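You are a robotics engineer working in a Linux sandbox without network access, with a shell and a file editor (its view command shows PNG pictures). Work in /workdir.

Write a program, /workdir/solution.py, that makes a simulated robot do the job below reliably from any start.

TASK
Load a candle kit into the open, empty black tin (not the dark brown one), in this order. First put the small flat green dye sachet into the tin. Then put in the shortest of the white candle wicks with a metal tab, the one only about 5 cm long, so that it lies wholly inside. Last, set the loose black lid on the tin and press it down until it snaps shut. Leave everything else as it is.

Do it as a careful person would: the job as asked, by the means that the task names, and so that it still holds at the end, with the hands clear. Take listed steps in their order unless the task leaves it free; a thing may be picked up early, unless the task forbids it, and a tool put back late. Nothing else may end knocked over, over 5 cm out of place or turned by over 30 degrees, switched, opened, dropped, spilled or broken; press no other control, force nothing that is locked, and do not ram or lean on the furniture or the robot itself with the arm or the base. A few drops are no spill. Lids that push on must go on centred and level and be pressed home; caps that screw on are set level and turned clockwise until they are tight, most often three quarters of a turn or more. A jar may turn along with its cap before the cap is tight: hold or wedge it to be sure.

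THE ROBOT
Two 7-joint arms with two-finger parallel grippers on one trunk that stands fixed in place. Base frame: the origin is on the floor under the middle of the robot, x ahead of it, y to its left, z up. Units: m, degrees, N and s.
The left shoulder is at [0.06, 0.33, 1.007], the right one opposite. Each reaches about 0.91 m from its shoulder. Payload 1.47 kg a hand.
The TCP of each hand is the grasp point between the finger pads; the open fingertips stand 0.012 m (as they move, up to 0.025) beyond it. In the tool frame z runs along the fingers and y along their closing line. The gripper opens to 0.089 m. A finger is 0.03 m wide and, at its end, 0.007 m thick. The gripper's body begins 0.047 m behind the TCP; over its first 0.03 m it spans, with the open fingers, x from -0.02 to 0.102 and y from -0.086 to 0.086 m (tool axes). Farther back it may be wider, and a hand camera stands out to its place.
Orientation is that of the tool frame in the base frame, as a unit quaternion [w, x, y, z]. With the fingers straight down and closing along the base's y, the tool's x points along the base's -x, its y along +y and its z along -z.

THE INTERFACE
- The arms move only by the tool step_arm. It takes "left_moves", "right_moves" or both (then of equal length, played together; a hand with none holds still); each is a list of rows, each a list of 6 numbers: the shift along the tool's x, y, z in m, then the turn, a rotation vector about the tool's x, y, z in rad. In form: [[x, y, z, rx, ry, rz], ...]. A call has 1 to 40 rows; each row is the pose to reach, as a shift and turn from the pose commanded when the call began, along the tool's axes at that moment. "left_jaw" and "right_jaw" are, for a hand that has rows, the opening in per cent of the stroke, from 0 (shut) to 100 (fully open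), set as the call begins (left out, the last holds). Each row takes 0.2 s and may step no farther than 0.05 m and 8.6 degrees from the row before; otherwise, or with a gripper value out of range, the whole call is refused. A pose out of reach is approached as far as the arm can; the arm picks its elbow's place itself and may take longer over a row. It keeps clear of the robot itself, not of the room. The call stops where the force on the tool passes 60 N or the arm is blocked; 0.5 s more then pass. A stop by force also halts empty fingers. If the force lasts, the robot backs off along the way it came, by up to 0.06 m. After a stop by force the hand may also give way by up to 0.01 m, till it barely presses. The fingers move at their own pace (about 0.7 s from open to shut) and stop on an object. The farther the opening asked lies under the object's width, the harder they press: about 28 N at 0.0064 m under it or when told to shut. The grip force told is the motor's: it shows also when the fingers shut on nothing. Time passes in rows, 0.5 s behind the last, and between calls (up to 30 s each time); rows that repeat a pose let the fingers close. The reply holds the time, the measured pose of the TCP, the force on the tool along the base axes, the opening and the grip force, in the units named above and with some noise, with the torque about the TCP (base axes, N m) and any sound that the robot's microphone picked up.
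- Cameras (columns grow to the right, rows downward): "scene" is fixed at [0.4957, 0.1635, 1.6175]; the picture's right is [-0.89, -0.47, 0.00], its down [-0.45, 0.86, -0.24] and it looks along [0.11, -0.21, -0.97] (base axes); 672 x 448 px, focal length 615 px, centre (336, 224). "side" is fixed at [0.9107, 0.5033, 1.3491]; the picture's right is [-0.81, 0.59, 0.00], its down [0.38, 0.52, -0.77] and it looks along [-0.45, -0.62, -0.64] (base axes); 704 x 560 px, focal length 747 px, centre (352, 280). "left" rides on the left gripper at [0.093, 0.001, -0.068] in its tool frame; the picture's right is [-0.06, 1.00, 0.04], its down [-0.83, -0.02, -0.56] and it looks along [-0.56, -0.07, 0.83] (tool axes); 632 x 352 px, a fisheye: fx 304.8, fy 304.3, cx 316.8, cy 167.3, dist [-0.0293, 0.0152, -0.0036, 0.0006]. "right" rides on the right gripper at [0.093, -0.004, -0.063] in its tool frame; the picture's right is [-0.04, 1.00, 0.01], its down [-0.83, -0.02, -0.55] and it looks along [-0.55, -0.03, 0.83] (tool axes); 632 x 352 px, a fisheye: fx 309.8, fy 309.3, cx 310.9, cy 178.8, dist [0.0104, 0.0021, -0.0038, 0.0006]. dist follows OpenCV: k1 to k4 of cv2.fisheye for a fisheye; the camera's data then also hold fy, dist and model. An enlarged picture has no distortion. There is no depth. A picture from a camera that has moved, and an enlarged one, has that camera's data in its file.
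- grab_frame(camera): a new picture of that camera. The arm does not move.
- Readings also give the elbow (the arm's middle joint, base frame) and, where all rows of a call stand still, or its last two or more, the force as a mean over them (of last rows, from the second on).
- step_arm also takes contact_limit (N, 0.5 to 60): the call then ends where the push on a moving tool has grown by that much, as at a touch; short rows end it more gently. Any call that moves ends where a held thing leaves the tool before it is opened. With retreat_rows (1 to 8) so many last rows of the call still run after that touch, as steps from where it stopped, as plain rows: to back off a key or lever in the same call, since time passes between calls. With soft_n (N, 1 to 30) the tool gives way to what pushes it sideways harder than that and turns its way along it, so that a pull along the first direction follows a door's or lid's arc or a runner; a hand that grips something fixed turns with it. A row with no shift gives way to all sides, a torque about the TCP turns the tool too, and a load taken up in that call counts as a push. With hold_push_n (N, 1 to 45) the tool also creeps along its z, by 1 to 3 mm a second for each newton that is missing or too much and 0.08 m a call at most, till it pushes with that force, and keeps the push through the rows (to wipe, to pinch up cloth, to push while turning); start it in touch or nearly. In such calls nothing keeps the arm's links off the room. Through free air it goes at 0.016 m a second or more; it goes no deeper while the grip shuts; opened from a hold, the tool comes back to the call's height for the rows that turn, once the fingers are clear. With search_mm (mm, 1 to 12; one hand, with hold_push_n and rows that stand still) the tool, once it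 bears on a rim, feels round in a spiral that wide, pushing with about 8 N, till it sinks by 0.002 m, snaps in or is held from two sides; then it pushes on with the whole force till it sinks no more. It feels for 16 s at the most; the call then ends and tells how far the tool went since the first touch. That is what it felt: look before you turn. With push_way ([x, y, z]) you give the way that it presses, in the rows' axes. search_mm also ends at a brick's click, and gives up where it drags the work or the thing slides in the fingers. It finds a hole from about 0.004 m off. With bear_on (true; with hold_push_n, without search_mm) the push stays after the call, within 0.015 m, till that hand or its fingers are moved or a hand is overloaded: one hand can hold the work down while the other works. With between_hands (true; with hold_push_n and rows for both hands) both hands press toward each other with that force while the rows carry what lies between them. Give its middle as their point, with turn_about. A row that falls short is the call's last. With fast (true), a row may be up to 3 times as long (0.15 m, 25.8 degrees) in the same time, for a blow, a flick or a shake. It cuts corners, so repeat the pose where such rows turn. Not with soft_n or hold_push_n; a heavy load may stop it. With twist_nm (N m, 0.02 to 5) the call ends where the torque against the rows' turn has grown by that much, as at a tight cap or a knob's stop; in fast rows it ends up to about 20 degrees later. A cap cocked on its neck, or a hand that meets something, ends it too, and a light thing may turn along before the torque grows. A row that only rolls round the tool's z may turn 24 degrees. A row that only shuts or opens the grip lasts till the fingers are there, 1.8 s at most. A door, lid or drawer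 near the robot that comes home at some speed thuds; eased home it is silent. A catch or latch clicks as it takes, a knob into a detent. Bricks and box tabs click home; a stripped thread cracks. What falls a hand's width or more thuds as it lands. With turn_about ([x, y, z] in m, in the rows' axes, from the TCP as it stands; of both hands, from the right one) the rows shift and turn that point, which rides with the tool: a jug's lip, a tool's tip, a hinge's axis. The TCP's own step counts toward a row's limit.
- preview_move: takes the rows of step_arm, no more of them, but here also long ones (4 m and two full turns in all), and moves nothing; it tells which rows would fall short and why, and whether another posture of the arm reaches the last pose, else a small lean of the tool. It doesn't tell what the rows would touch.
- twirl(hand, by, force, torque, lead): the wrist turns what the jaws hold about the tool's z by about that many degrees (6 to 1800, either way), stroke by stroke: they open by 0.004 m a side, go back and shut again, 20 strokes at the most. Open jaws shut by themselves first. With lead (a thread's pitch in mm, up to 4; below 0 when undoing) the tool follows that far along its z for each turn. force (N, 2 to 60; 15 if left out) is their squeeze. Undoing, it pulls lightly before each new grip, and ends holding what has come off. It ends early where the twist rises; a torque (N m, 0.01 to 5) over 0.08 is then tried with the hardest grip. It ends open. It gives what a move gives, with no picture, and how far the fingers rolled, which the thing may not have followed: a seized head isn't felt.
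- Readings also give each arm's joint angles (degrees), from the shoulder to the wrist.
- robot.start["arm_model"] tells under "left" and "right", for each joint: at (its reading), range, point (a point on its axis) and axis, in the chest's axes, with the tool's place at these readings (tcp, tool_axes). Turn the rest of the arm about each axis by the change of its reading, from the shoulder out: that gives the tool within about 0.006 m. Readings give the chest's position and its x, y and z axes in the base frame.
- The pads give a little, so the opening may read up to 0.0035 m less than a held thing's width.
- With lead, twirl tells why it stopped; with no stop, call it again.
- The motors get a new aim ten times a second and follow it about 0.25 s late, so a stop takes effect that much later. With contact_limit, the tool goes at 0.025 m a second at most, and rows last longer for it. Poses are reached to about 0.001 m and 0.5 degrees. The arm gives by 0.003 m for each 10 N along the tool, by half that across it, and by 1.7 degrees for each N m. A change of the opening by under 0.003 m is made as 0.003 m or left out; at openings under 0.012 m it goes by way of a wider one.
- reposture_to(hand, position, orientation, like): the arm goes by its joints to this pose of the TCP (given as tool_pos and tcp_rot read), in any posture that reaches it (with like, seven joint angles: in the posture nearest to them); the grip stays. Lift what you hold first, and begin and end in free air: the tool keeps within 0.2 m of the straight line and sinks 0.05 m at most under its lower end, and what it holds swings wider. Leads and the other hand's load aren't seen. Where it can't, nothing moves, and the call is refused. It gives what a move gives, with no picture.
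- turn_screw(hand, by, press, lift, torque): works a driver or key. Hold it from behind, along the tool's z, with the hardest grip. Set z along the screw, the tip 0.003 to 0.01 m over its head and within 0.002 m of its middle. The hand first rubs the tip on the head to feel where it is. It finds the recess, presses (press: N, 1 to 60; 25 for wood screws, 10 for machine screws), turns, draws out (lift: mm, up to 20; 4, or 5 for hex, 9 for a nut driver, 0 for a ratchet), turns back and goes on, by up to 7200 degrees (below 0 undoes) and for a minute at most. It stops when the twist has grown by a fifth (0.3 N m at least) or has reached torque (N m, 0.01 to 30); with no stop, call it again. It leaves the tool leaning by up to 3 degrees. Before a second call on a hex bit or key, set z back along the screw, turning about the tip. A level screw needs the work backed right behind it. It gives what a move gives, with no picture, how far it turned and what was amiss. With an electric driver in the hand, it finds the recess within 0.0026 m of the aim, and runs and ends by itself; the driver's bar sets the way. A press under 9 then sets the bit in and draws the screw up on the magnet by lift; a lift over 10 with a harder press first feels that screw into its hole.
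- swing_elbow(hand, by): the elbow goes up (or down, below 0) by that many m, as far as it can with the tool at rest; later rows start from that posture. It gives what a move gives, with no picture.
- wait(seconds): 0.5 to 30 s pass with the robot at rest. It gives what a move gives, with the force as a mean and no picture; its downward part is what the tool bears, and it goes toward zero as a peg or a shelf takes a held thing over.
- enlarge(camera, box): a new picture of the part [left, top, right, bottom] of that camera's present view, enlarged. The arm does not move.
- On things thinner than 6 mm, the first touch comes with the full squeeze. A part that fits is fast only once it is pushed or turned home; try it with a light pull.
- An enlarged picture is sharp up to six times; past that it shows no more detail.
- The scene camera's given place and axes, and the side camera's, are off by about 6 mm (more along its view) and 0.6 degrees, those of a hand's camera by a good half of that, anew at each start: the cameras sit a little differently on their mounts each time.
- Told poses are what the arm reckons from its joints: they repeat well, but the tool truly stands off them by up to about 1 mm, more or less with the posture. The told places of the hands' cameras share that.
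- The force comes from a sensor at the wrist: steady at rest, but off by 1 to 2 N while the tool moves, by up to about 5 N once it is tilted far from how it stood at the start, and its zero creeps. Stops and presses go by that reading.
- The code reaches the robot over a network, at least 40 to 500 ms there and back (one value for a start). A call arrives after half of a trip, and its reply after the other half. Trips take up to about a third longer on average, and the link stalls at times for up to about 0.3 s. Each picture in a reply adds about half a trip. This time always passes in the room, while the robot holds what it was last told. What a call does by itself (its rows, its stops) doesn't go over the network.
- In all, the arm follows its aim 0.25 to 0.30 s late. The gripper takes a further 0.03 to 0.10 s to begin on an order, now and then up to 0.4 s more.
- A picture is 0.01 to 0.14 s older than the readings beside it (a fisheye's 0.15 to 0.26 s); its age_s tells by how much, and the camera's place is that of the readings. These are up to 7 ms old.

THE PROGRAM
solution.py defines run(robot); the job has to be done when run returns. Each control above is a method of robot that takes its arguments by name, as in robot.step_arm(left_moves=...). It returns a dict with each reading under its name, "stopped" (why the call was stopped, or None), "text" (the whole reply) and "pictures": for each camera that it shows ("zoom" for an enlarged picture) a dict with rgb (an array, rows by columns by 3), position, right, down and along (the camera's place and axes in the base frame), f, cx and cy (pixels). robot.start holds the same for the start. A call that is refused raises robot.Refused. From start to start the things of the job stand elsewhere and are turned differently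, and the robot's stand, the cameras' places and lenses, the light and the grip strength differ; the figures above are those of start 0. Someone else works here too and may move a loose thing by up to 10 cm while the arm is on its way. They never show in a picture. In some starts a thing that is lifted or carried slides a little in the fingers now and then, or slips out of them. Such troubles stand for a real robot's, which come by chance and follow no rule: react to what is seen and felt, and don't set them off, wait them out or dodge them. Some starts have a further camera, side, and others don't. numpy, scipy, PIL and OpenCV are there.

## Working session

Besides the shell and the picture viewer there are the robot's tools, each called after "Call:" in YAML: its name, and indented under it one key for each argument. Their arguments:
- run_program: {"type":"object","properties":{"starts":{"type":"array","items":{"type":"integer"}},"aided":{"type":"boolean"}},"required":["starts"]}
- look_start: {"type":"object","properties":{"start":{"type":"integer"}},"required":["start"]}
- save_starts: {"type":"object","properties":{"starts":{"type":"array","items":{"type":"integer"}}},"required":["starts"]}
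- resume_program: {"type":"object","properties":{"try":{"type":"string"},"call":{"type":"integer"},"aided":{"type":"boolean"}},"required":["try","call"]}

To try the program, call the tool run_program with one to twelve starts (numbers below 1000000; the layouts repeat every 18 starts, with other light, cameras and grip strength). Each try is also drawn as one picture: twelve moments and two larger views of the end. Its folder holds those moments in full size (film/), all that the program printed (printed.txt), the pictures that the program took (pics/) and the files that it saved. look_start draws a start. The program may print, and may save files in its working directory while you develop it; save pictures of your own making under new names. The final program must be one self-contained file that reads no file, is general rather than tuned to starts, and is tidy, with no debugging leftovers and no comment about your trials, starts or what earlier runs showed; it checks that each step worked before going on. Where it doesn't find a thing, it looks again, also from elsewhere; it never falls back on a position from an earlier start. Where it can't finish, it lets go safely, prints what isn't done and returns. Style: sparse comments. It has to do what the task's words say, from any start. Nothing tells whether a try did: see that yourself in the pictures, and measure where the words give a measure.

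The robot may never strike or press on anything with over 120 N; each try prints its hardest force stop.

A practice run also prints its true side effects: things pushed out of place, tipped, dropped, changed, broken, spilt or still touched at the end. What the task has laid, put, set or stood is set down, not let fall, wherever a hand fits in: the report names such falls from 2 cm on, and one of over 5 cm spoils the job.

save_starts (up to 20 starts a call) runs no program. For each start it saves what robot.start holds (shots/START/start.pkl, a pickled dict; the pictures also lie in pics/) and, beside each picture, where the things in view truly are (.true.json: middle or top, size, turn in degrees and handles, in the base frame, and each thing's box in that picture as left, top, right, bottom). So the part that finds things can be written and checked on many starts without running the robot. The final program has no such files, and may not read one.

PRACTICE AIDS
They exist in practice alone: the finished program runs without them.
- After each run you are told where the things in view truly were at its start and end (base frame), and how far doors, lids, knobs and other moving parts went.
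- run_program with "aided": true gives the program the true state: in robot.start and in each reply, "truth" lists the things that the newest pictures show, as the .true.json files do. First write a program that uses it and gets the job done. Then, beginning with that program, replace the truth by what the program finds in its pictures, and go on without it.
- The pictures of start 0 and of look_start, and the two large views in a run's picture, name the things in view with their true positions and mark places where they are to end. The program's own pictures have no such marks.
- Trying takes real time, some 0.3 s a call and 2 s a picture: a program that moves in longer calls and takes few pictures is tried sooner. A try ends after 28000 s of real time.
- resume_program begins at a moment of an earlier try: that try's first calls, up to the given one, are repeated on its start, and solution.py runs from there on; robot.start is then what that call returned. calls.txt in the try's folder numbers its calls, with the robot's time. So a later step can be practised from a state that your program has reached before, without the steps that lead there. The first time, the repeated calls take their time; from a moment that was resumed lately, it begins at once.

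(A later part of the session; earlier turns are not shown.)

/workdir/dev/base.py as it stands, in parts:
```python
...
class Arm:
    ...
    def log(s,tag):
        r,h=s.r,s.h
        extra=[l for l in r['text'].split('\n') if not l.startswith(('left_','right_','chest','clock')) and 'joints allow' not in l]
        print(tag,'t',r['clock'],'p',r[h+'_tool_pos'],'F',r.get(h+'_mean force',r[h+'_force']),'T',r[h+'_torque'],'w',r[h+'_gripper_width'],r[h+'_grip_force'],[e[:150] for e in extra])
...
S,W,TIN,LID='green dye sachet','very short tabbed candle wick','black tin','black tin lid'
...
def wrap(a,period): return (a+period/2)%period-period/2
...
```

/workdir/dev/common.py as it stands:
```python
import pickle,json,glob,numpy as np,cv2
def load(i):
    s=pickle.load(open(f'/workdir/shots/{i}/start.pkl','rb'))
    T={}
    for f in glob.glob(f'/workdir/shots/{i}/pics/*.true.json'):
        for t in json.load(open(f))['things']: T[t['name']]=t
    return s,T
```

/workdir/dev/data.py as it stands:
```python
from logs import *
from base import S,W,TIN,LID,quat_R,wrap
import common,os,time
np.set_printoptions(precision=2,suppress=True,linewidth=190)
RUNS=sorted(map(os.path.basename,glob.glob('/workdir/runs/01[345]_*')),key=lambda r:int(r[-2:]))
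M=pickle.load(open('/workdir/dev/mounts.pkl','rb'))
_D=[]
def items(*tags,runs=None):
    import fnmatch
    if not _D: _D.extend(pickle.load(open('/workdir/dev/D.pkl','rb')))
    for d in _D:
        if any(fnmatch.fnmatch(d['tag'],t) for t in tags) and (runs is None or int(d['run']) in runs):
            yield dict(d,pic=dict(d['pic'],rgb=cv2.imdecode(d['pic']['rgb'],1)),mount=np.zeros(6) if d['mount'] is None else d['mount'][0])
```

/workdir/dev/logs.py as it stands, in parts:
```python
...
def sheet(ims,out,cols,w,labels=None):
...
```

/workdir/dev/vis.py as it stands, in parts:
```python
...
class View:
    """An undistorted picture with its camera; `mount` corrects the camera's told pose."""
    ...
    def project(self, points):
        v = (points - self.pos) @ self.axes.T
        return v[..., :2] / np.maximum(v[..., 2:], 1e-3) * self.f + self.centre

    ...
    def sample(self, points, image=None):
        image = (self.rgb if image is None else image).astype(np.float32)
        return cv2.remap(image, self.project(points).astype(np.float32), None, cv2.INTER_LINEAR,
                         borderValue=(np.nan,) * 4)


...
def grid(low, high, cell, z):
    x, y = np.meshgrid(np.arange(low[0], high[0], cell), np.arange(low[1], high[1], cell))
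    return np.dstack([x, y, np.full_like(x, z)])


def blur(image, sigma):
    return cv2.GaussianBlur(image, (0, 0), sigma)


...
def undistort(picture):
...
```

View /workdir/pics/m1.png

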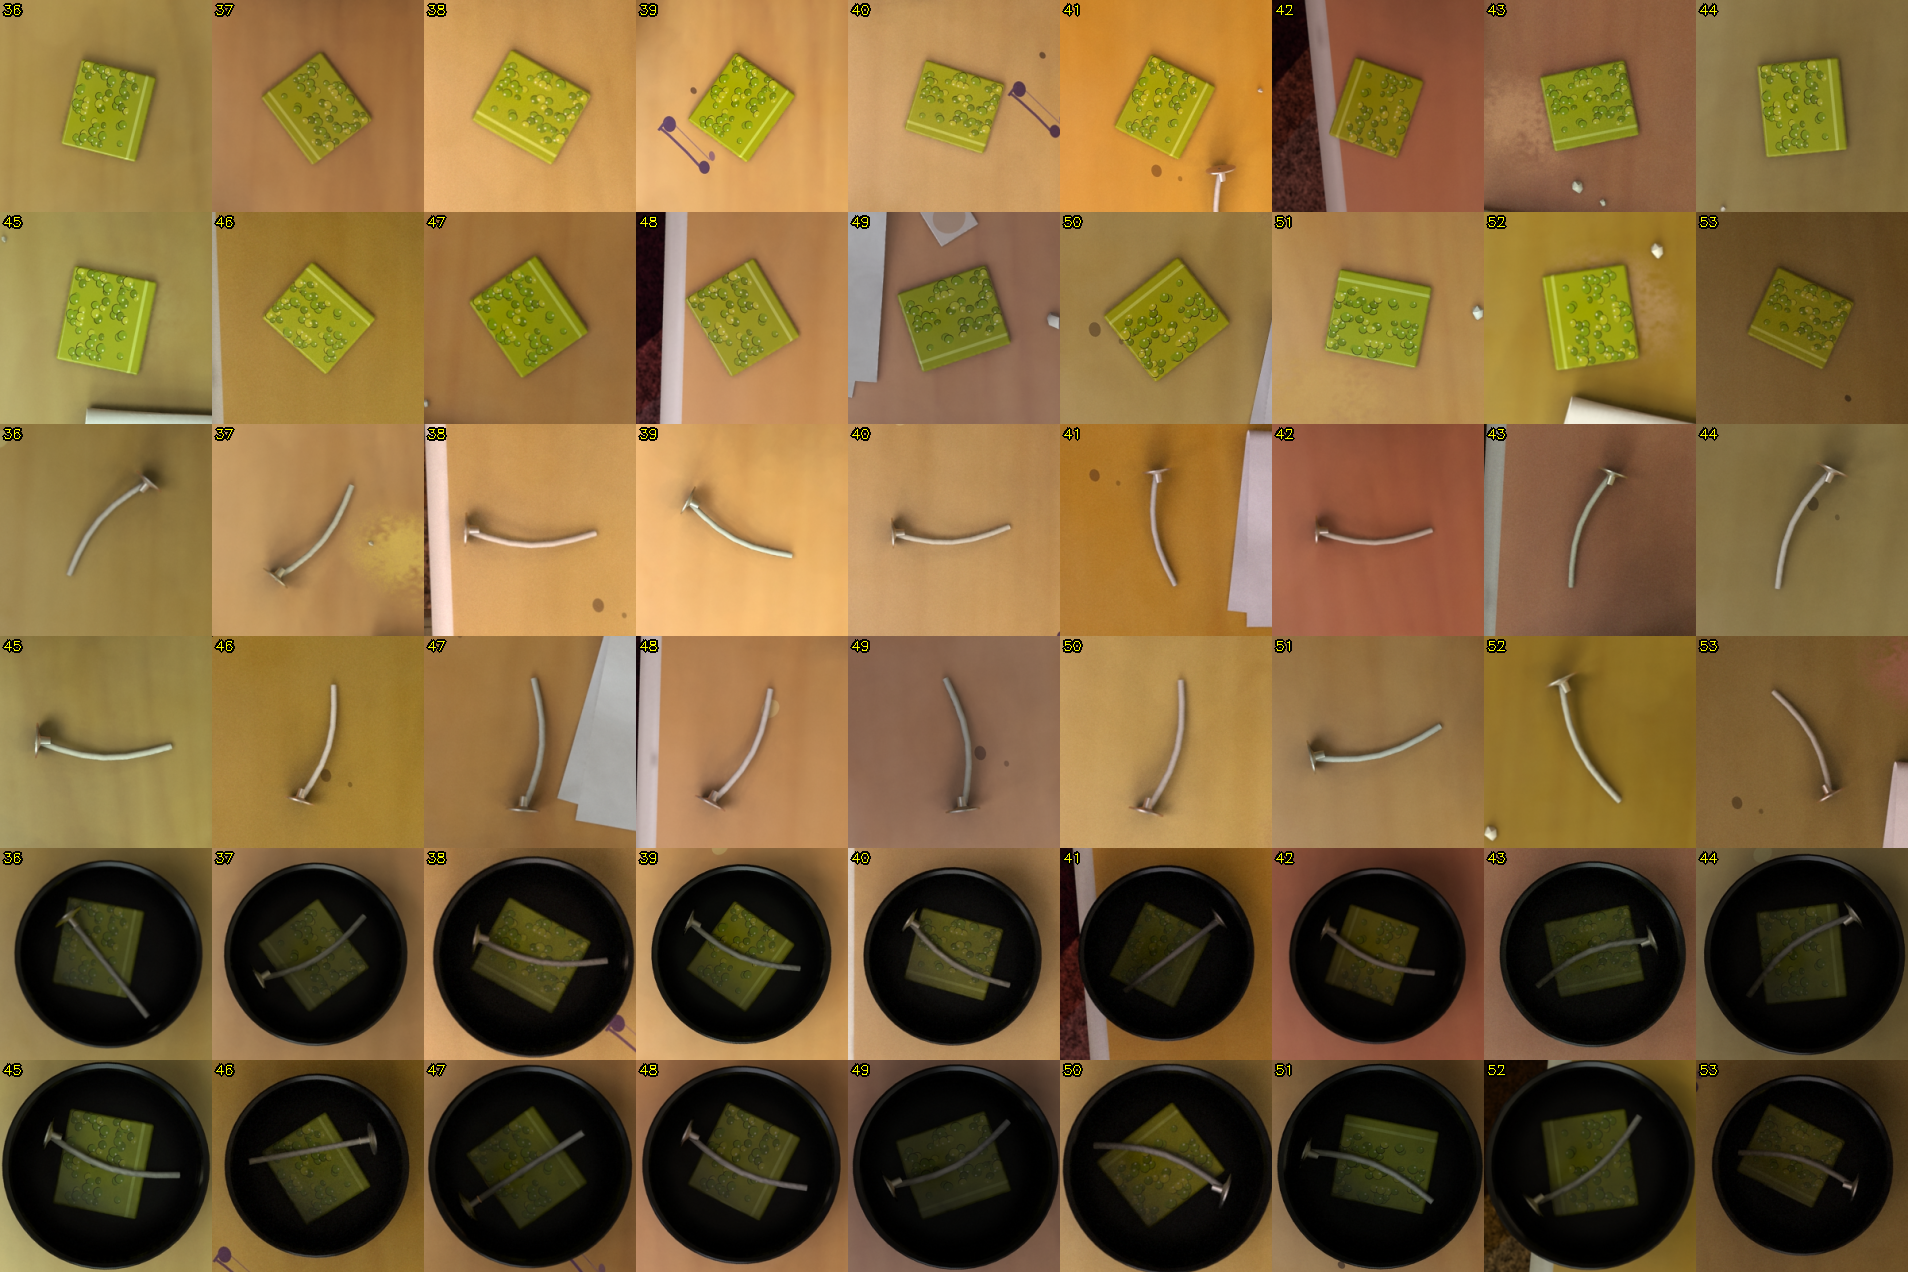

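```bash
cd /workdir/dev; cat > vis2.py <<'E'
from vis import *
from dataclasses import dataclass

WORKSPACE = np.array([[0.25, -0.95], [0.95, 0.95]])


class Plan:
    """A view redrawn to scale on a level plane: columns run along x, rows along y."""

    def __init__(self, view, z, cell=None):
        self.z, self.cell = z, cell or np.clip((view.pos[2] - z) / view.f, 0.0003, 0.0008)
        coarse = grid(*WORKSPACE, 0.01, z)
        shown = coarse[np.isfinite(view.sample(coarse)[..., 0]), :2]
        self.low, high = (shown.min(0) - 0.01, shown.max(0) + 0.01) if len(shown) else WORKSPACE[0] + [[0], [0.01]]
        rgb = view.sample(grid(self.low, high, self.cell, z))
        self.seen = np.isfinite(rgb[..., 0])
        self.rgb = np.nan_to_num(rgb)

    def points(self, mask, origin=(0, 0)):
        return self.low + self.cell * (np.argwhere(mask) + origin)[:, ::-1]

    def disc(self, radius):
        return cv2.getStructuringElement(cv2.MORPH_ELLIPSE, (2 * round(radius / self.cell) + 1,) * 2)

    def grown(self, mask, by):
        return ndimage.distance_transform_edt(~mask) * self.cell <= by

    def peaks(self, score, least, apart, reach, most=12):
        """Windows of the given reach round the best places, each with the place inside it."""
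        score, n = score.copy(), round(reach / self.cell)
        for _ in range(most):
            row, column = np.unravel_index(score.argmax(), score.shape)
            if score[row, column] < least:
                return
            top, left = max(row - n, 0), max(column - n, 0)
            yield np.s_[top:row + n, left:column + n], (row - top, column - left)
            cv2.circle(score, (int(column), int(row)), round(apart / self.cell), 0, -1)


@dataclass
class Thing:
    pos: np.ndarray
    size: float
    score: float
    yaw: float = 0.0
    width: float = 0.0


def heading(v):
    return np.degrees(np.arctan2(v[1], v[0]))


def greenness(rgb):
    return (rgb[..., 1] + 5) / (rgb.sum(-1) + 15)


def find_sachets(view, z):
    plan = Plan(view, z + 0.002)
    rgb = blur(plan.rgb, 0.0005 / plan.cell)
    green = greenness(rgb)
    bulge = blur(green, 0.007 / plan.cell) - blur(green, 0.02 / plan.cell)
    found = []
    for window, peak in plan.peaks(bulge * (rgb[..., 1] > 0.8 * rgb[..., 0]), 0.008, 0.03, 0.045):
        part = green[window]
        distance = np.hypot(*(np.indices(part.shape) - np.reshape(peak, (2, 1, 1)))) * plan.cell
        inner, outer = np.median(part[distance < 0.009]), np.percentile(part[distance > 0.028], 70)
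        labels = ndimage.label(cv2.morphologyEx(ndimage.binary_fill_holes(part > (inner + outer) / 2).astype(np.uint8),
                                                cv2.MORPH_OPEN, plan.disc(0.002)))[0]
        if not labels[peak]:
            continue
        mask = labels == labels[peak]
        points = plan.points(mask, (window[0].start, window[1].start))
        middle, sides, yaw = cv2.minAreaRect(points.astype(np.float32))
        fill = mask.sum() * plan.cell ** 2 / np.prod(np.add(sides, plan.cell))
        colour = np.median(rgb[window][mask], 0)
        t = Thing(np.r_[middle, z], max(sides), (inner - outer) * fill, yaw + 90 * (sides[1] > sides[0]), min(sides))
        t.info = (fill, colour, inner - outer)
        if 0.018 < min(sides) and 0.025 < max(sides) < 0.046:
            found.append(t)
    return sorted(found, key=lambda thing: -thing.score)
E
cat > t.py <<'E'
from data import *
from vis2 import *
import sys
for tag in sys.argv[1:]:
  tr=[];fa=[];miss=[];t0=time.time();n=0
  for d in items(tag):
    v=View(undistort(d['pic']),d['mount']); c=np.array(d['T'][S]['centre']); n+=1
    F=find_sachets(v,d['z0']); ok=False
    for t in F:
        e=np.linalg.norm(t.pos[:2]-c[:2]); row=[int(d['run']),e*1000,t.size*1000,t.width*1000,t.score*100,t.info[0],*t.info[1],t.info[1][1]/t.info[1][0]]
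        if e<0.025: ok=True; tr.append(row+[wrap(t.yaw-d['T'][S]['yaw'],180),(t.size-d['T'][S]['size'][0])*1000])
        else: fa.append(row+list(t.pos[:2]))
    if not ok: miss.append((d['run'],d['tag'][-1],*v.project(c).round().astype(int).tolist()))
  print(tag,n,'time',(time.time()-t0)/n,'miss',miss)
  print(np.percentile(tr,[0,5,50,95,100],axis=0)); fa=np.array(sorted(fa,key=lambda r:-r[4])); print(len(fa)); print(fa[:8])
E
python t.py scene side 'look sachet' 'look tin with sachet' 'scan[25]'
```

```text
scene 54 time 0.2070908060780278 miss []
[[  0.     1.08  30.4   26.48   5.28   0.86 117.79 108.34  17.87   0.87  -1.09  -2.03]
 [  2.65   2.46  30.57  26.9    6.4    0.9  134.99 127.66  20.71   0.92  -0.98  -1.47]
 [ 26.5    8.59  33.15  29.27   8.84   0.92 157.44 153.14  38.44   0.98   0.05  -0.75]
 [ 50.35  14.2   36.21  32.01  13.43   0.93 188.1  188.16  65.81   1.06   1.4    0.19]
 [ 53.    16.45  36.42  32.32  15.23   0.94 216.06 212.11  75.71   1.09   1.53   0.31]]
31
[[ 47.   702.82  42.55  23.97  11.02   0.66   7.63  17.53   4.53   2.3    0.92  -0.53]
 [ 34.   710.4   34.3   19.95   3.68   0.8   27.95  41.55  26.4    1.49   0.84  -0.48]
 [ 26.   559.45  38.64  35.42   3.12   0.65  40.89  58.4   34.37   1.43   0.94  -0.34]
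 [ 23.    83.95  35.2   23.2    2.88   0.71 125.36  96.28  67.24   0.77   0.7    0.03]
 [ 45.   431.18  39.17  19.66   2.74   0.7  150.9  120.48  29.57   0.8    0.93  -0.27]
 [ 34.   665.86  28.    19.2    2.73   0.65   7.49  16.11   7.17   2.15   0.9   -0.41]
 [ 53.   308.26  31.13  28.62   2.71   0.57   6.38   4.39   3.29   0.69   0.39  -0.36]
 [ 53.   311.67  26.77  23.96   2.15   0.6    6.27   3.34   2.69   0.53   0.36  -0.32]]
side 36 time 0.23412691222296822 miss [('1', 'e', 416, 476), ('30', 'e', 379, 386)]
[[  0.     0.43  30.37  21.11   5.76   0.77 130.34 131.9   15.12   0.89  -8.57  -1.48]
 [  2.65   1.28  30.4   27.04   6.36   0.9  138.55 137.33  17.29   0.92  -1.1   -1.2 ]
 [ 17.5    6.35  33.75  29.71   9.41   0.92 162.42 164.01  32.49   0.98   0.09  -0.53]
 [ 33.35  11.97  36.93  32.56  15.44   0.94 193.69 195.39  67.66   1.07   1.48   0.93]
 [ 35.    12.83  37.22  32.87  16.66   0.95 205.84 214.66  91.37   1.09   1.6    1.22]]
24
[[  7.   492.86  27.32  24.54  10.12   0.76  22.13  32.62   3.14   1.47   0.94  -0.27]
 [ 20.   494.82  25.76  18.6    4.93   0.74  23.    22.47   4.57   0.98   0.93  -0.45]
 [ 24.   420.61  45.74  34.45   4.61   0.64  17.59  26.36  12.42   1.5    0.68  -0.37]
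 [ 27.   597.32  32.35  27.78   4.02   0.75  17.48  20.36   1.25   1.16   0.93  -0.47]
 [ 28.   467.39  28.05  18.93   3.95   0.7   21.46  25.18   3.9    1.17   0.89  -0.39]
 [ 13.   290.73  30.39  20.66   2.83   0.72 137.45 114.1   42.58   0.83   0.94  -0.51]
 [ 27.   659.5   33.96  18.54   2.68   0.59  14.92  24.45  11.2    1.64   0.92  -0.55]
 [ 33.   417.33  44.25  25.49   2.26   0.68  39.43  37.49  28.23   0.95   0.27   0.12]]
look sachet 21 time 0.09986778667994908 miss [('46', 't', 791, 395)]
[[ 36.     0.06  31.01  25.72   5.35   0.89  63.57  63.03  14.72   0.88  -0.67  -1.01]
 [ 36.95   0.1   31.12  27.29   6.07   0.95  70.93  71.19  15.4    0.9   -0.6   -0.9 ]
 [ 45.5    0.51  33.96  29.32  10.32   0.97 139.64 141.91  27.67   1.     0.04  -0.37]
 [ 52.05   3.4   35.97  31.73  14.46   0.97 172.67 171.71  37.95   1.08   0.45   0.88]
 [ 53.    22.97  35.99  31.91  14.6    0.97 179.12 172.18  39.92   1.11   0.47   1.05]]
2
[[ 44.    67.21  31.65  20.24   0.15   0.63 128.72 106.9   59.94   0.83   0.71   0.09]
 [ 36.    61.68  32.02  20.54   0.02   0.56 174.03 147.88  84.02   0.85   0.73   0.16]]
look tin with sachet 18 time 0.10983214113447401 miss [('46', 't', -294, 416)]
[[36.    0.12 32.33 28.85  5.4   0.78 43.36 40.   12.53  0.88 -0.82  0.11]
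 [36.8   0.2  32.81 29.15  5.42  0.82 44.49 43.43 13.3   0.89 -0.51  0.77]
 [44.    0.69 36.13 31.91  7.61  0.95 55.39 52.42 22.51  1.    0.    1.38]
 [52.2   1.44 37.6  33.44 10.61  0.97 82.88 81.28 29.82  1.09  0.24  1.87]
 [53.    1.6  37.84 33.69 11.89  0.97 84.8  86.41 33.81  1.11  0.29  2.  ]]
2
[[46.   99.9  33.93 25.59  6.05  0.89 72.33 72.55 23.55  1.    0.63 -0.13]
 [52.   66.74 32.24 21.71  0.59  0.69 42.71 42.23 37.72  0.99  0.44  0.  ]]
scan[25] 52 time 0.1735937916315519 miss [('36', '5', 378, 305), ('41', '5', 382, 263), ('44', '5', 391, 228), ('47', '5', 395, 253), ('48', '5', 468, 323), ('52', '5', 421, 234)]
[[ 36.     0.13  30.47  18.84   2.23   0.6   48.94  52.2   13.24   0.88 -89.59  -2.43]
 [ 36.3    0.3   30.74  26.47   3.8    0.72  60.85  62.1   15.18   0.9  -61.44  -1.58]
 [ 44.     0.89  34.44  30.26   8.34   0.92 148.59 142.38  28.26   0.99   0.05  -0.57]
 [ 52.     7.78  41.2   38.28  12.56   0.94 176.19 176.97  65.08   1.06   1.53   6.29]
 [ 53.    15.02  42.59  39.04  13.15   0.94 188.02 186.75 113.16   1.11  59.34   9.59]]
29
[[ 45.   516.48  45.84  23.06   5.62   0.66  25.7   38.65  20.87   1.5    0.73  -0.45]
 [ 41.   395.56  31.23  24.66   4.94   0.65  11.4   17.77   8.42   1.56   0.74  -0.4 ]
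 [ 43.   451.01  32.33  27.21   4.88   0.6   27.77  37.45  21.92   1.35   0.78  -0.28]
 [ 40.   339.27  29.5   19.39   4.73   0.61  24.43  35.48  20.45   1.45   0.79  -0.36]
 [ 37.   361.02  29.6   28.8    4.7    0.55  29.14  40.52  21.06   1.39   0.77  -0.33]
 [ 36.   456.96  33.75  27.83   3.98   0.58  25.02  37.13  18.73   1.48   0.75  -0.32]
 [ 46.   375.7   32.92  32.61   3.95   0.55  29.51  37.47  17.32   1.27   0.73  -0.39]
 [ 47.   407.61  25.8   19.45   3.53   0.58   6.21  12.35   4.69   1.99   0.83  -0.41]]
```

```bash
cd /workdir/dev; cat > t1.py <<'E'
from data import *
from vis2 import *
ims=[];lab=[]
for d in list(items('scan5',runs=[36,41,44,47,48,52]))+list(items('side',runs=[1,30])):
    v=View(undistort(d['pic']),d['mount']); im=v.rgb.copy(); u=v.project(np.array(d['T'][S]['centre'])).astype(int)
    cv2.circle(im,tuple(u.tolist()),40,(255,0,0)); ims.append(im); lab.append(d['run']+d['cam'])
sheet(ims,'m1.png',4,480,lab)
E
python t1.py
```

```text
(no output)
```

View /workdir/pics/m1.png

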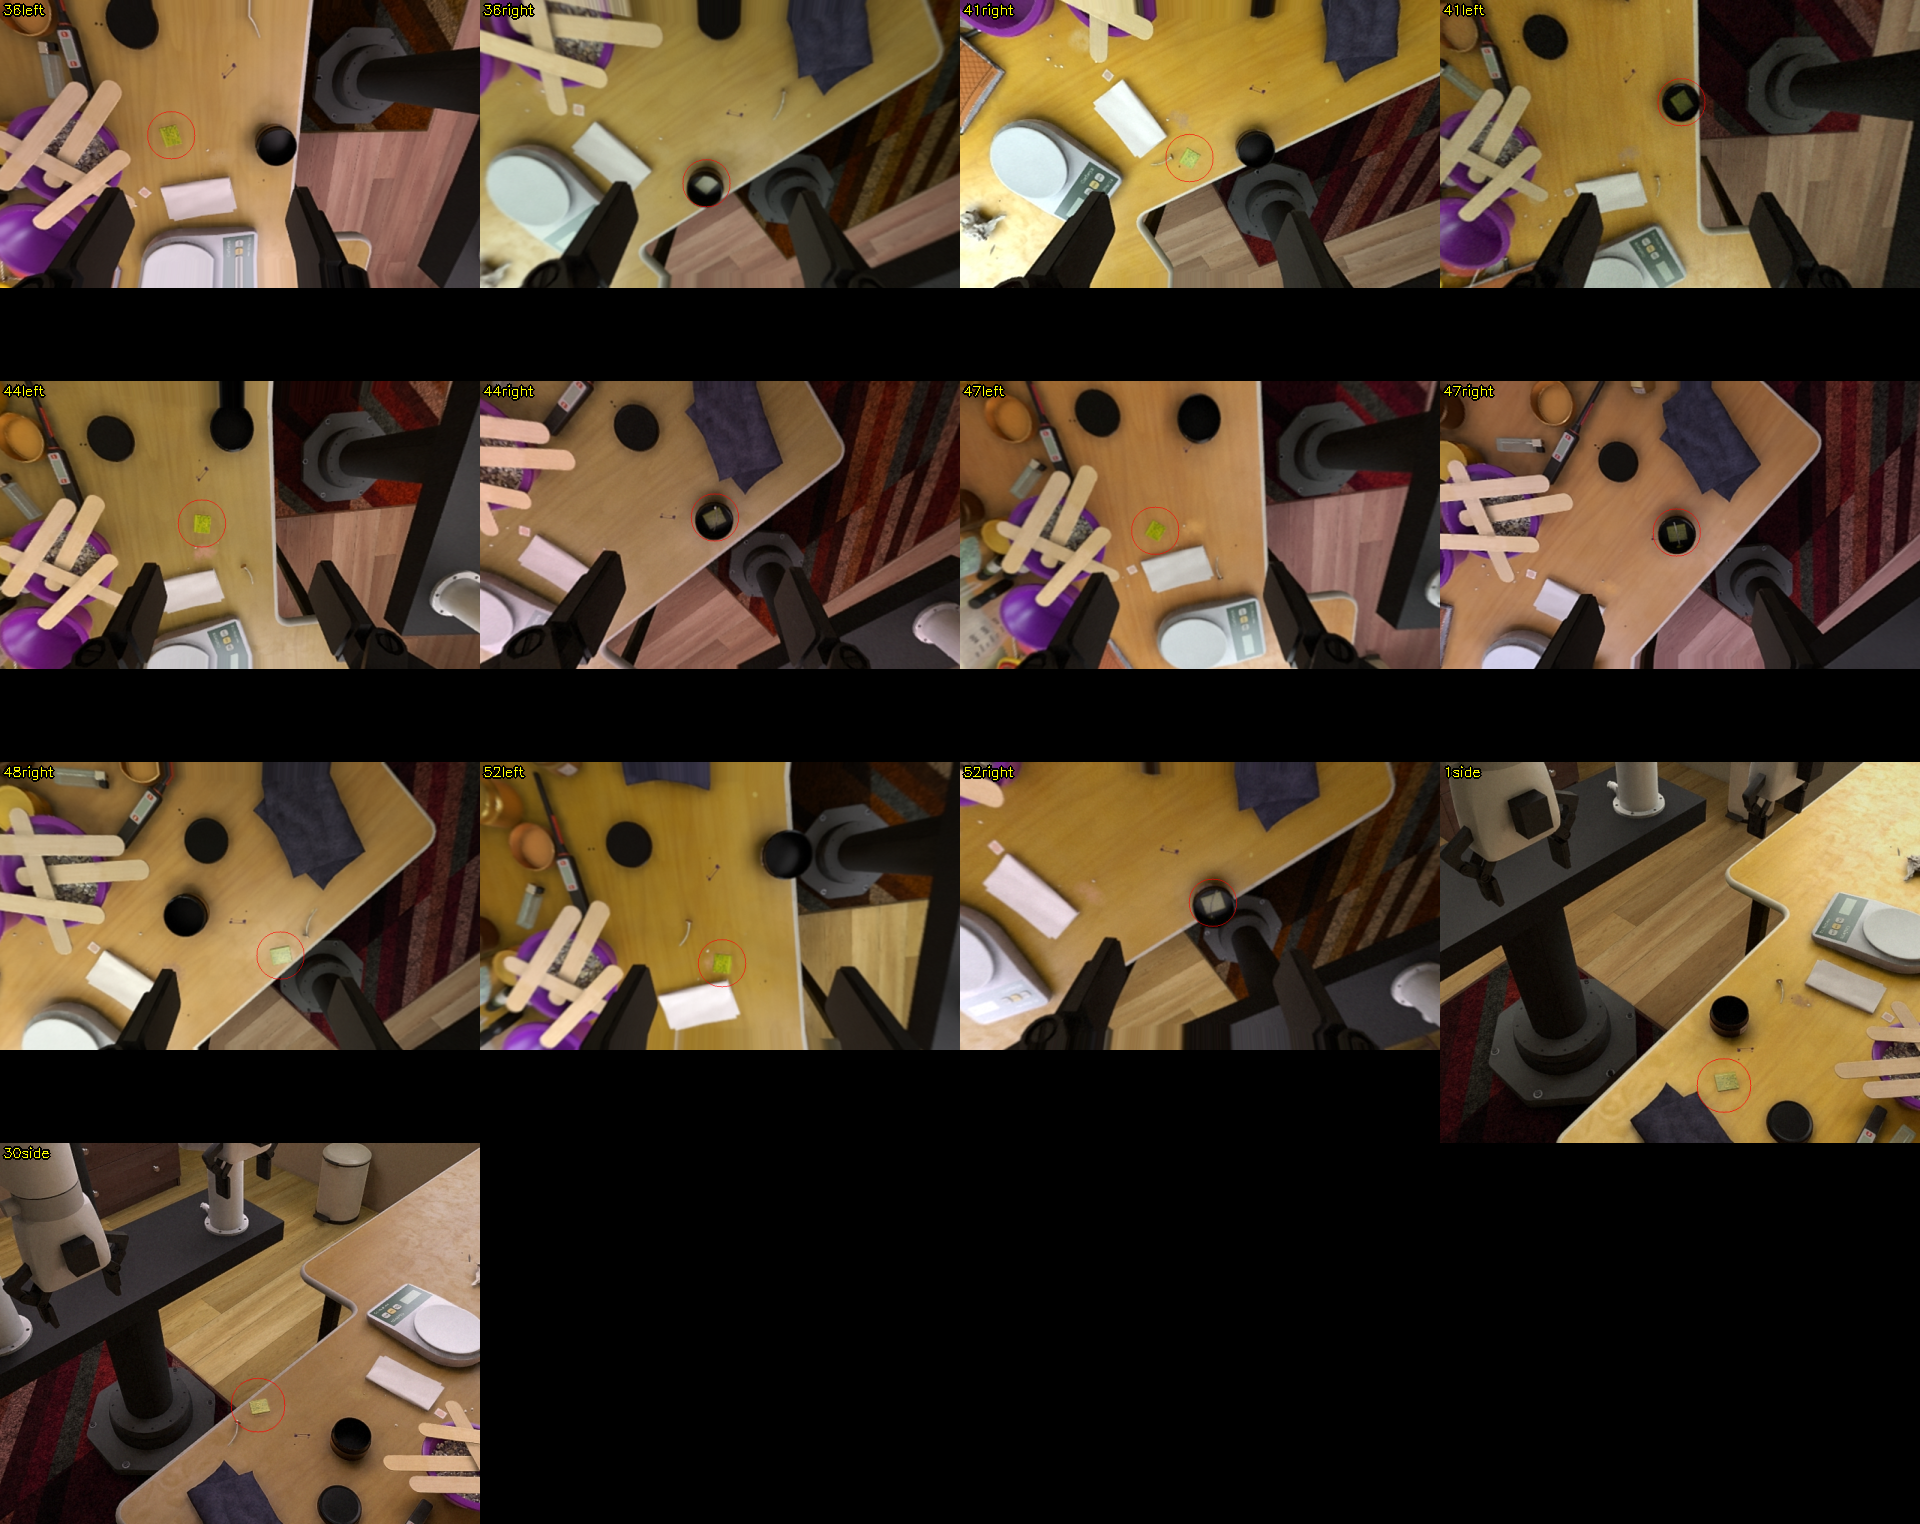

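```bash
cd /workdir/dev; python - <<'E'
s=open('vis2.py').read()
s=s[:s.index('def greenness')]+'''
def green_patches(plan, rgb, green):
    bulge = blur(green, 0.007 / plan.cell) - blur(green, 0.02 / plan.cell)
    for window, peak in plan.peaks(bulge * (np.abs(rgb[..., 1] - rgb[..., 0]) < 0.2 * rgb[..., 0]), 0.005, 0.03, 0.045, 25):
        part = green[window]
        distance = np.hypot(*(np.indices(part.shape) - np.reshape(peak, (2, 1, 1)))) * plan.cell
        inner, outer = np.median(part[distance < 0.009]), np.percentile(part[distance > 0.028], 65)
        solid = ndimage.binary_fill_holes(part > (inner + outer) / 2).astype(np.uint8)
        labels = ndimage.label(cv2.morphologyEx(solid, cv2.MORPH_OPEN, plan.disc(0.002)))[0]
        if labels[peak]:
            mask = labels == labels[peak]
            yield plan.points(mask, (window[0].start, window[1].start)), np.median(rgb[window][mask], 0), inner - outer


def find_sachets(view, z):
    plan = Plan(view, z + 0.002)
    rgb = blur(plan.rgb, 0.0005 / plan.cell) + 5
    found = []
    for k, against in enumerate((rgb.sum(2), rgb[..., :2].sum(2))):
        for points, (red, green, blue), contrast in green_patches(plan, rgb, rgb[..., 1] / against):
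            middle, sides, yaw = cv2.minAreaRect(points.astype(np.float32))
            fill = len(points) * plan.cell ** 2 / np.prod(np.add(sides, plan.cell))
            t = Thing(np.r_[middle, z], max(sides), contrast * fill ** 3, yaw + 90 * (sides[1] > sides[0]), min(sides))
            t.info = (fill, (k, green, blue / green), green / red)
            if 0.018 < min(sides) and 0.025 < max(sides) < 0.046 and fill > 0.75 and 0.82 < green / red < 1.2 and blue < 0.85 * green:
                found.append(t)
    return sorted(found, key=lambda thing: -thing.score)


def find_wicks(view, z):
    plan = Plan(view, z + 0.003)
    rgb = np.log(blur(plan.rgb, max(0.0004 / plan.cell, 0.9)) + 30)
    pale = rgb[..., 1:].min(2) - 0.6 * rgb[..., 0]
    ridge = cv2.morphologyEx(pale, cv2.MORPH_TOPHAT, plan.disc(0.0035)) * cv2.erode(plan.seen.astype(np.uint8), plan.disc(0.004))
    plain = cv2.morphologyEx(cv2.morphologyEx(rgb, cv2.MORPH_OPEN, plan.disc(0.003)), cv2.MORPH_CLOSE, plan.disc(0.003))
    busy = cv2.morphologyEx(plain, cv2.MORPH_GRADIENT, plan.disc(0.004)).max(2)
    seed = ridge * (busy < 0.3)
    found = []
    for window, peak in plan.peaks(np.sqrt(seed * blur(seed, 0.005 / plan.cell)), 0.04, 0.02, 0.075, 40):
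        part = ridge[window]
        labels = ndimage.label(part > 0.4 * part[peak], np.ones((3, 3)))[0]
        mask = labels == labels[peak]
        points = plan.points(mask, (window[0].start, window[1].start))
        along, across = np.linalg.svd(points - points.mean(0), full_matrices=False)[2] if len(points) > 2 else np.eye(2)
        s = points @ along
        length = np.ptp(s)
        if not 0.025 < length < 0.07:
            continue
        gap = ndimage.distance_transform_edt(~mask) * plan.cell
        around = rgb[window][(gap > 0.003) & (gap < 0.007)]
        ground = np.median(around, 0)
        clutter = np.percentile(np.abs(around - ground).max(1), 80)
        off = points @ across - np.polyval(np.polyfit(s - s.mean(), points @ across, 2), s - s.mean())
        own = np.median(rgb[window][mask], 0)
        t = Thing(np.r_[points.mean(0), z], length, np.median(part[mask]) / (clutter + 0.05), heading(along), 4 * np.median(np.abs(off)))
        t.info = (np.median(part[mask]), clutter, *(own - ground), *(np.exp(ground) - 30))
        found.append(t)
    return sorted(found, key=lambda thing: -thing.score)
'''
open('vis2.py','w').write(s)
E
sed -i 's/\*t.info\[1\],t.info\[1\]\[1\]\/t.info\[1\]\[0\]/*t.info[1],t.info[2]/' t.py
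python t.py scene side 'look sachet' 'scan[25]' > o1.txt &
cat > t2.py <<'E'
from data import *
from vis2 import *
import sys
for tag in sys.argv[1:]:
  tr=[];fa=[];miss=[];t0=time.time();n=0;notfirst=[]
  for d in items(tag):
    v=View(undistort(d['pic']),d['mount']); c=np.array(d['T'][W]['centre'])
    if np.linalg.norm((c-d['T'][TIN]['centre'])[:2])<0.03: continue
    n+=1
    F=find_wicks(v,d['z0']); ok=False
    for i,t in enumerate(F):
        e=np.linalg.norm(t.pos[:2]-c[:2]); row=[int(d['run']),e*1000,t.size*1000,t.width*1000,t.score,*t.info]
        if e<0.025:
            if not ok:
                tr.append(row+[wrap(t.yaw-d['T'][W]['yaw'],180),(t.size-d['T'][W]['size'][0])*1000])
                if i: notfirst.append(d['run'])
            ok=True
        else: fa.append(row+list(t.pos[:2]))
    if not ok: miss.append((d['run'],d['tag'][-1],*v.project(c).round().astype(int).tolist()))
  print(tag,n,'time',(time.time()-t0)/n,'miss',miss,'notfirst',notfirst)
  print(np.percentile(tr,[0,5,50,95,100],axis=0)); fa=np.array(sorted(fa,key=lambda r:-r[4])); print(len(fa)); print(fa[:8])
E
python t2.py scene side 'look wick' 'scan[25]'; wait; cat o1.txt
```

```text
scene 54 time 0.37856903782597295 miss [('38', 'e', 397, 246), ('4', 'e', 300, 308), ('10', 'e', 432, 290), ('11', 'e', 424, 302), ('20', 'e', 437, 237), ('28', 'e', 434, 255), ('29', 'e', 427, 388), ('32', 'e', 314, 205)] notfirst ['39', '45', '47', '12', '13', '31']
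[[  0.     0.35  29.77   2.42   1.04   0.13   0.04  -0.07  -0.02   0.14 127.96  76.52  39.12  -7.38 -22.23]
 [  2.25   2.79  34.12   2.71   1.17   0.15   0.05  -0.05   0.05   0.18 132.5   94.25  50.71  -2.83 -13.63]
 [ 26.5    8.92  46.42   3.29   1.89   0.25   0.08   0.05   0.15   0.32 174.18 134.99  80.95   0.42  -2.69]
 [ 50.75  17.45  52.4    4.12   2.69   0.36   0.12   0.15   0.29   0.51 214.01 157.48 101.13   3.77   1.13]
 [ 53.    23.19  55.39   4.22   3.27   0.39   0.13   0.16   0.32   0.52 253.79 205.54 130.02   8.25   2.39]]
313
[[ 39.   379.64  33.12   4.13   3.38   0.76   0.17   0.26   0.49   0.91 160.2  107.66  30.45   0.91  -0.12]
 [ 39.   379.76  35.04   4.24   3.24   0.72   0.17   0.24   0.47   0.87 160.2  107.88  30.64   0.91  -0.12]
 [ 32.   453.07  30.4    4.61   2.22   0.53   0.19   0.59   0.86   1.2  101.13  62.49  14.49   0.94  -0.18]
 [ 32.   453.05  30.4    4.69   2.21   0.53   0.19   0.58   0.85   1.19 101.11  62.48  14.53   0.94  -0.18]
 [ 45.   272.54  37.73   2.83   2.19   0.5    0.18   0.26   0.37   0.57 141.43  98.03  37.76   0.94  -0.22]
 [ 40.   284.4   26.04   3.03   2.18   0.6    0.23   0.3    0.44   0.62 130.3   91.54  45.44   0.92  -0.1 ]
 [ 34.   552.54  41.61   2.59   2.15   0.18   0.03   0.06   0.14   0.35 202.79 170.13 121.63   0.24   0.48]
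 [ 14.   437.68  34.69   3.41   2.11   0.67   0.27   0.37   0.64   0.93 133.8   82.28  30.9    0.94  -0.15]]
side 36 time 0.41533855597178143 miss [('8', 'e', 382, 285), ('19', 'e', 448, 355), ('31', 'e', 302, 329), ('32', 'e', 378, 445)] notfirst ['0', '9', '11', '27', '28', '29', '34']
[[  0.     3.4   34.46   2.49   0.41   0.09   0.07  -0.07   0.     0.12 137.55  88.88  32.69  -8.74 -15.05]
 [  1.55   3.42  36.49   2.68   0.64   0.12   0.08  -0.05   0.02   0.13 139.36 101.79  49.37  -6.99 -11.04]
 [ 16.5    6.62  47.6    3.43   1.62   0.27   0.12   0.05   0.16   0.34 181.   134.45  79.61   2.63  -1.42]
 [ 33.45  12.62  55.57   4.46   3.39   0.51   0.18   0.16   0.34   0.7  229.73 167.63 120.99   6.7    3.93]
 [ 35.    17.71  56.56   4.72   5.05   0.7    0.21   0.17   0.35   0.92 240.33 182.25 127.28   9.15   4.56]]
258
[[ 27.   284.04  25.82   3.61   2.4    0.54   0.17   0.3    0.51   0.91 117.91  68.67   4.48   0.93  -0.29]
 [ 24.   446.53  47.49   4.23   2.37   0.61   0.21   0.13   0.29   0.88 127.5   88.64  28.72   0.92  -0.33]
 [  0.   250.54  26.59   4.77   2.36   0.54   0.18   0.54   0.77   1.09 102.81  65.31  20.2    0.84  -0.19]
 [ 28.   425.1   25.04   3.03   2.35   0.67   0.23   0.36   0.52   0.8   96.85  61.34  20.33   0.82  -0.27]
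 [  9.   297.2   40.39   3.52   2.14   0.45   0.16   0.39   0.56   0.76 108.37  70.28  27.91   0.92  -0.33]
 [ 24.   447.69  51.95   4.89   2.05   0.55   0.22   0.04   0.21   0.78 128.97  89.68  27.98   0.92  -0.33]
 [  9.   297.42  41.97   4.51   1.97   0.4    0.15   0.37   0.51   0.64 108.68  70.47  28.15   0.93  -0.33]
 [ 24.   345.68  44.18   4.51   1.84   0.4    0.17   0.17   0.27   0.48 128.19  80.74  15.24   0.87  -0.23]]
look wick 18 time 0.23066883616977268 miss [] notfirst []
[[ 36.     2.17  42.92   2.01   2.15   0.31   0.07  -0.06   0.04   0.25 118.15  83.04  37.04  -0.77  -3.51]
 [ 36.85   2.35  43.28   2.1    2.15   0.34   0.08  -0.06   0.11   0.34 120.15  85.62  40.52  -0.69  -3.2 ]
 [ 44.5    3.34  47.38   2.5    3.02   0.44   0.1    0.04   0.17   0.46 151.16 116.64  69.72  -0.1   -2.14]
 [ 52.15   4.03  50.75   2.75   4.94   0.73   0.15   0.15   0.33   0.77 207.36 157.54  94.43   2.11  -0.49]
 [ 53.     4.21  52.37   3.07   5.16   0.77   0.15   0.19   0.4    0.81 226.7  174.09 108.17   2.13  -0.22]]
9
[[ 40.    62.77  56.69   5.64   0.17   0.3    1.66   0.22   0.24   0.42 172.11 153.7  112.13   0.57  -0.08]
 [ 40.    62.8   56.69   5.67   0.17   0.3    1.66   0.21   0.23   0.42 172.95 154.9  112.25   0.57  -0.08]
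 [ 40.    62.79  56.69   5.7    0.17   0.3    1.66   0.21   0.23   0.42 173.28 155.06 112.29   0.57  -0.08]
 [ 45.    60.02  26.78   2.04   0.15   0.1    0.66  -0.08   0.01   0.09  27.93  23.39  13.75   0.73  -0.18]
 [ 43.    61.89  50.68  16.08   0.15   0.08   0.51  -0.08  -0.05   0.01  18.97   9.29   1.19   0.53   0.05]
 [ 43.    61.93  50.68  16.27   0.14   0.08   0.51  -0.08  -0.05   0.01  18.97   9.29   1.19   0.53   0.05]
 [ 49.    71.92  31.15   7.81   0.14   0.09   0.6   -0.05  -0.03  -0.01  20.74   7.9    1.84   0.4   -0.44]
 [ 51.    56.97  65.7    6.26   0.13   0.2    1.54   0.14   0.26   0.54 144.52 127.12  83.33   0.49  -0.13]]
scan[25] 44 time 0.3129635453224182 miss [('49', '2', 381, 460), ('49', '5', 538, 306)] notfirst ['38', '39', '48', '50']
[[ 36.     1.88  26.18   2.8    0.51   0.09   0.05  -0.08  -0.02   0.06 125.31  83.77  32.17 -15.3  -20.82]
 [ 36.     2.25  37.91   3.24   0.85   0.11   0.07  -0.06  -0.01   0.12 126.93  95.94  49.63  -5.24 -12.55]
 [ 43.     3.65  45.51   3.75   1.49   0.21   0.09  -0.     0.08   0.26 165.82 127.64  73.2   -0.1   -2.68]
 [ 52.     6.36  53.49   4.49   2.87   0.37   0.15   0.07   0.19   0.48 214.16 169.83 109.81   3.     1.66]
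 [ 53.    13.01  56.7    4.94   3.05   0.41   0.2    0.11   0.24   0.76 230.86 172.75 131.39  10.97   3.7 ]]
255
[[ 50.   417.7   25.52   3.78   3.31   0.67   0.15   0.54   0.62   0.87  81.43  55.94  18.72   0.83  -0.24]
 [ 48.   495.34  35.36   3.99   3.25   0.22   0.02   0.06   0.15   0.35 174.73 136.84  77.61   0.91   0.25]
 [ 48.   495.27  35.36   4.48   3.1    0.21   0.02   0.05   0.14   0.33 174.78 136.86  77.53   0.91   0.25]
 [ 39.   331.23  25.77   4.5    2.64   0.55   0.16   0.56   0.74   0.93  89.15  54.25  17.4    0.81  -0.19]
 [ 45.   195.84  29.44   4.01   2.53   0.57   0.18   0.48   0.6    0.91  65.81  43.39   5.36   0.8   -0.33]
 [ 46.   429.79  25.12   4.03   2.07   0.44   0.16   0.37   0.44   0.74  83.03  49.62   5.6    0.83  -0.27]
 [ 38.   311.98  41.96   4.57   1.91   0.2    0.06   0.14   0.23   0.42 199.79 153.21  87.28   0.93   0.11]
 [ 38.   311.9   41.96   4.57   1.91   0.2    0.06   0.14   0.23   0.42 199.83 153.23  87.28   0.93   0.11]]
scene 54 time 0.3864204662817496 miss []
[[  0.     1.02  30.41  26.48   4.18   0.87   0.   113.32   0.13   0.87  -1.54  -2.03]
 [  2.95   2.25  30.61  27.04   4.79   0.9    0.   132.75   0.18   0.92  -1.01  -1.32]
 [ 26.5    8.59  33.94  29.91   6.84   0.92   0.   158.16   0.29   0.98  -0.12  -0.59]
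 [ 51.    14.04  36.19  31.94  11.36   0.94   1.   185.31   0.46   1.05   1.38   0.25]
 [ 53.    16.45  36.42  32.32  12.66   0.94   1.   217.1    0.51   1.09   1.53   0.91]]
1
[[ 43.   246.23  33.84  19.42   2.15   0.76   0.   142.31   0.84   1.09   0.9    0.01]]
side 36 time 0.43332632382710773 miss [('1', 'e', 416, 476), ('30', 'e', 379, 386)]
[[  0.     0.43  30.39  21.11   2.42   0.78   0.   136.76   0.12   0.89  -8.57  -1.48]
 [  2.     0.98  30.83  27.18   4.16   0.9    0.   141.15   0.13   0.91  -0.69  -1.03]
 [ 17.     6.28  33.42  29.77   6.91   0.93   0.   168.94   0.25   0.98   0.2   -0.22]
 [ 33.1   12.1   37.19  32.86  13.12   0.94   1.   195.1    0.43   1.08   1.39   1.19]
 [ 35.    12.83  38.36  33.44  14.61   0.95   1.   219.66   0.5    1.09   1.6    2.36]]
3
[[ 20.   337.87  27.22  18.83   3.8    0.79   1.   137.61   0.85   0.87   0.88  -0.3 ]
 [ 27.   597.64  32.55  28.68   2.67   0.75   0.    25.44   0.25   1.13   0.93  -0.47]
 [  5.   184.27  29.17  26.2    0.6    0.81   0.   207.29   0.77   0.89   0.78  -0.02]]
look sachet 21 time 0.2766291868119013 miss [('46', 't', 791, 395)]
[[ 36.     0.06  31.01  25.98   3.28   0.89   0.    68.02   0.14   0.89  -0.66  -0.97]
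 [ 36.75   0.15  31.23  27.37   4.06   0.96   0.    93.98   0.14   0.91  -0.6   -0.81]
 [ 45.     0.55  33.95  29.39   8.26   0.97   0.   152.05   0.23   1.01   0.04  -0.37]
 [ 52.25   1.98  36.11  31.83  13.24   0.98   1.   176.83   0.32   1.08   0.42   0.42]
 [ 53.    22.96  36.28  31.91  13.8    0.98   1.   177.18   0.42   1.1    0.48   1.06]]
1
[[ 36.    76.29  29.42  18.5    0.2    0.79   0.   139.3    0.53   0.83   0.79   0.03]]
scan[25] 52 time 0.3313625454902649 miss [('36', '5', 378, 305), ('44', '2', 371, 285), ('44', '5', 391, 228), ('48', '5', 468, 323), ('50', '5', 493, 205), ('52', '2', 387, 272), ('52', '5', 421, 234)]
[[ 36.     0.13  30.47  18.84   2.12   0.8    0.    57.2    0.13   0.88 -89.16  -2.86]
 [ 36.     0.28  30.87  27.11   3.23   0.84   0.    69.06   0.15   0.9   -1.12  -1.35]
 [ 43.     0.8   34.33  29.97   6.48   0.92   0.   150.61   0.27   0.99   0.04  -0.38]
 [ 52.4    2.54  39.1   34.77  10.38   0.94   1.   188.4    0.54   1.07   1.45   5.9 ]
 [ 53.    10.99  42.59  39.21  11.31   0.94   1.   202.87   0.69   1.11  87.13   9.59]]
0
[]
```

```bash
cd /workdir/dev; cat > t1.py <<'E'
from data import *
from vis2 import *
ims=[];lab=[]
def feats(rgb,cell=0.0008):
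    l=np.log(blur(rgb,0.9)+30); k=cv2.getStructuringElement(2,(9,9))
    p=l[...,1:].min(2)-0.6*l[...,0]
    return [rgb,np.clip(cv2.morphologyEx(p,cv2.MORPH_TOPHAT,k)*600,0,255)]
for d in list(items('scene',runs=[38,4,10,11,20,28,29,32]))+list(items('side',runs=[8,19,31,32])):
    v=View(undistort(d['pic']),d['mount']); c=np.array(d['T'][W]['centre'])
    ims+=feats(np.nan_to_num(v.sample(grid(c-0.06,c+0.06,0.0008,d['z0'])))); lab+=[d['run']]*2
for tag,run,c in [('scene',39,(.91,-.12)),('scene',34,(.24,.48)),('scene',45,(.94,-.22)),('side',24,(.92,-.33)),('scene',48,(.91,.25)),('scene',38,(.93,.11))]:
    d=next(items(tag,runs=[run])); v=View(undistort(d['pic']),d['mount']); c=np.array(c)
    ims+=feats(np.nan_to_num(v.sample(grid(c-0.06,c+0.06,0.0008,d['z0'])))); lab+=[d['run']]*2
sheet(ims,'m1.png',12,160,lab)
E
python t1.py
```

```text
(no output)
```

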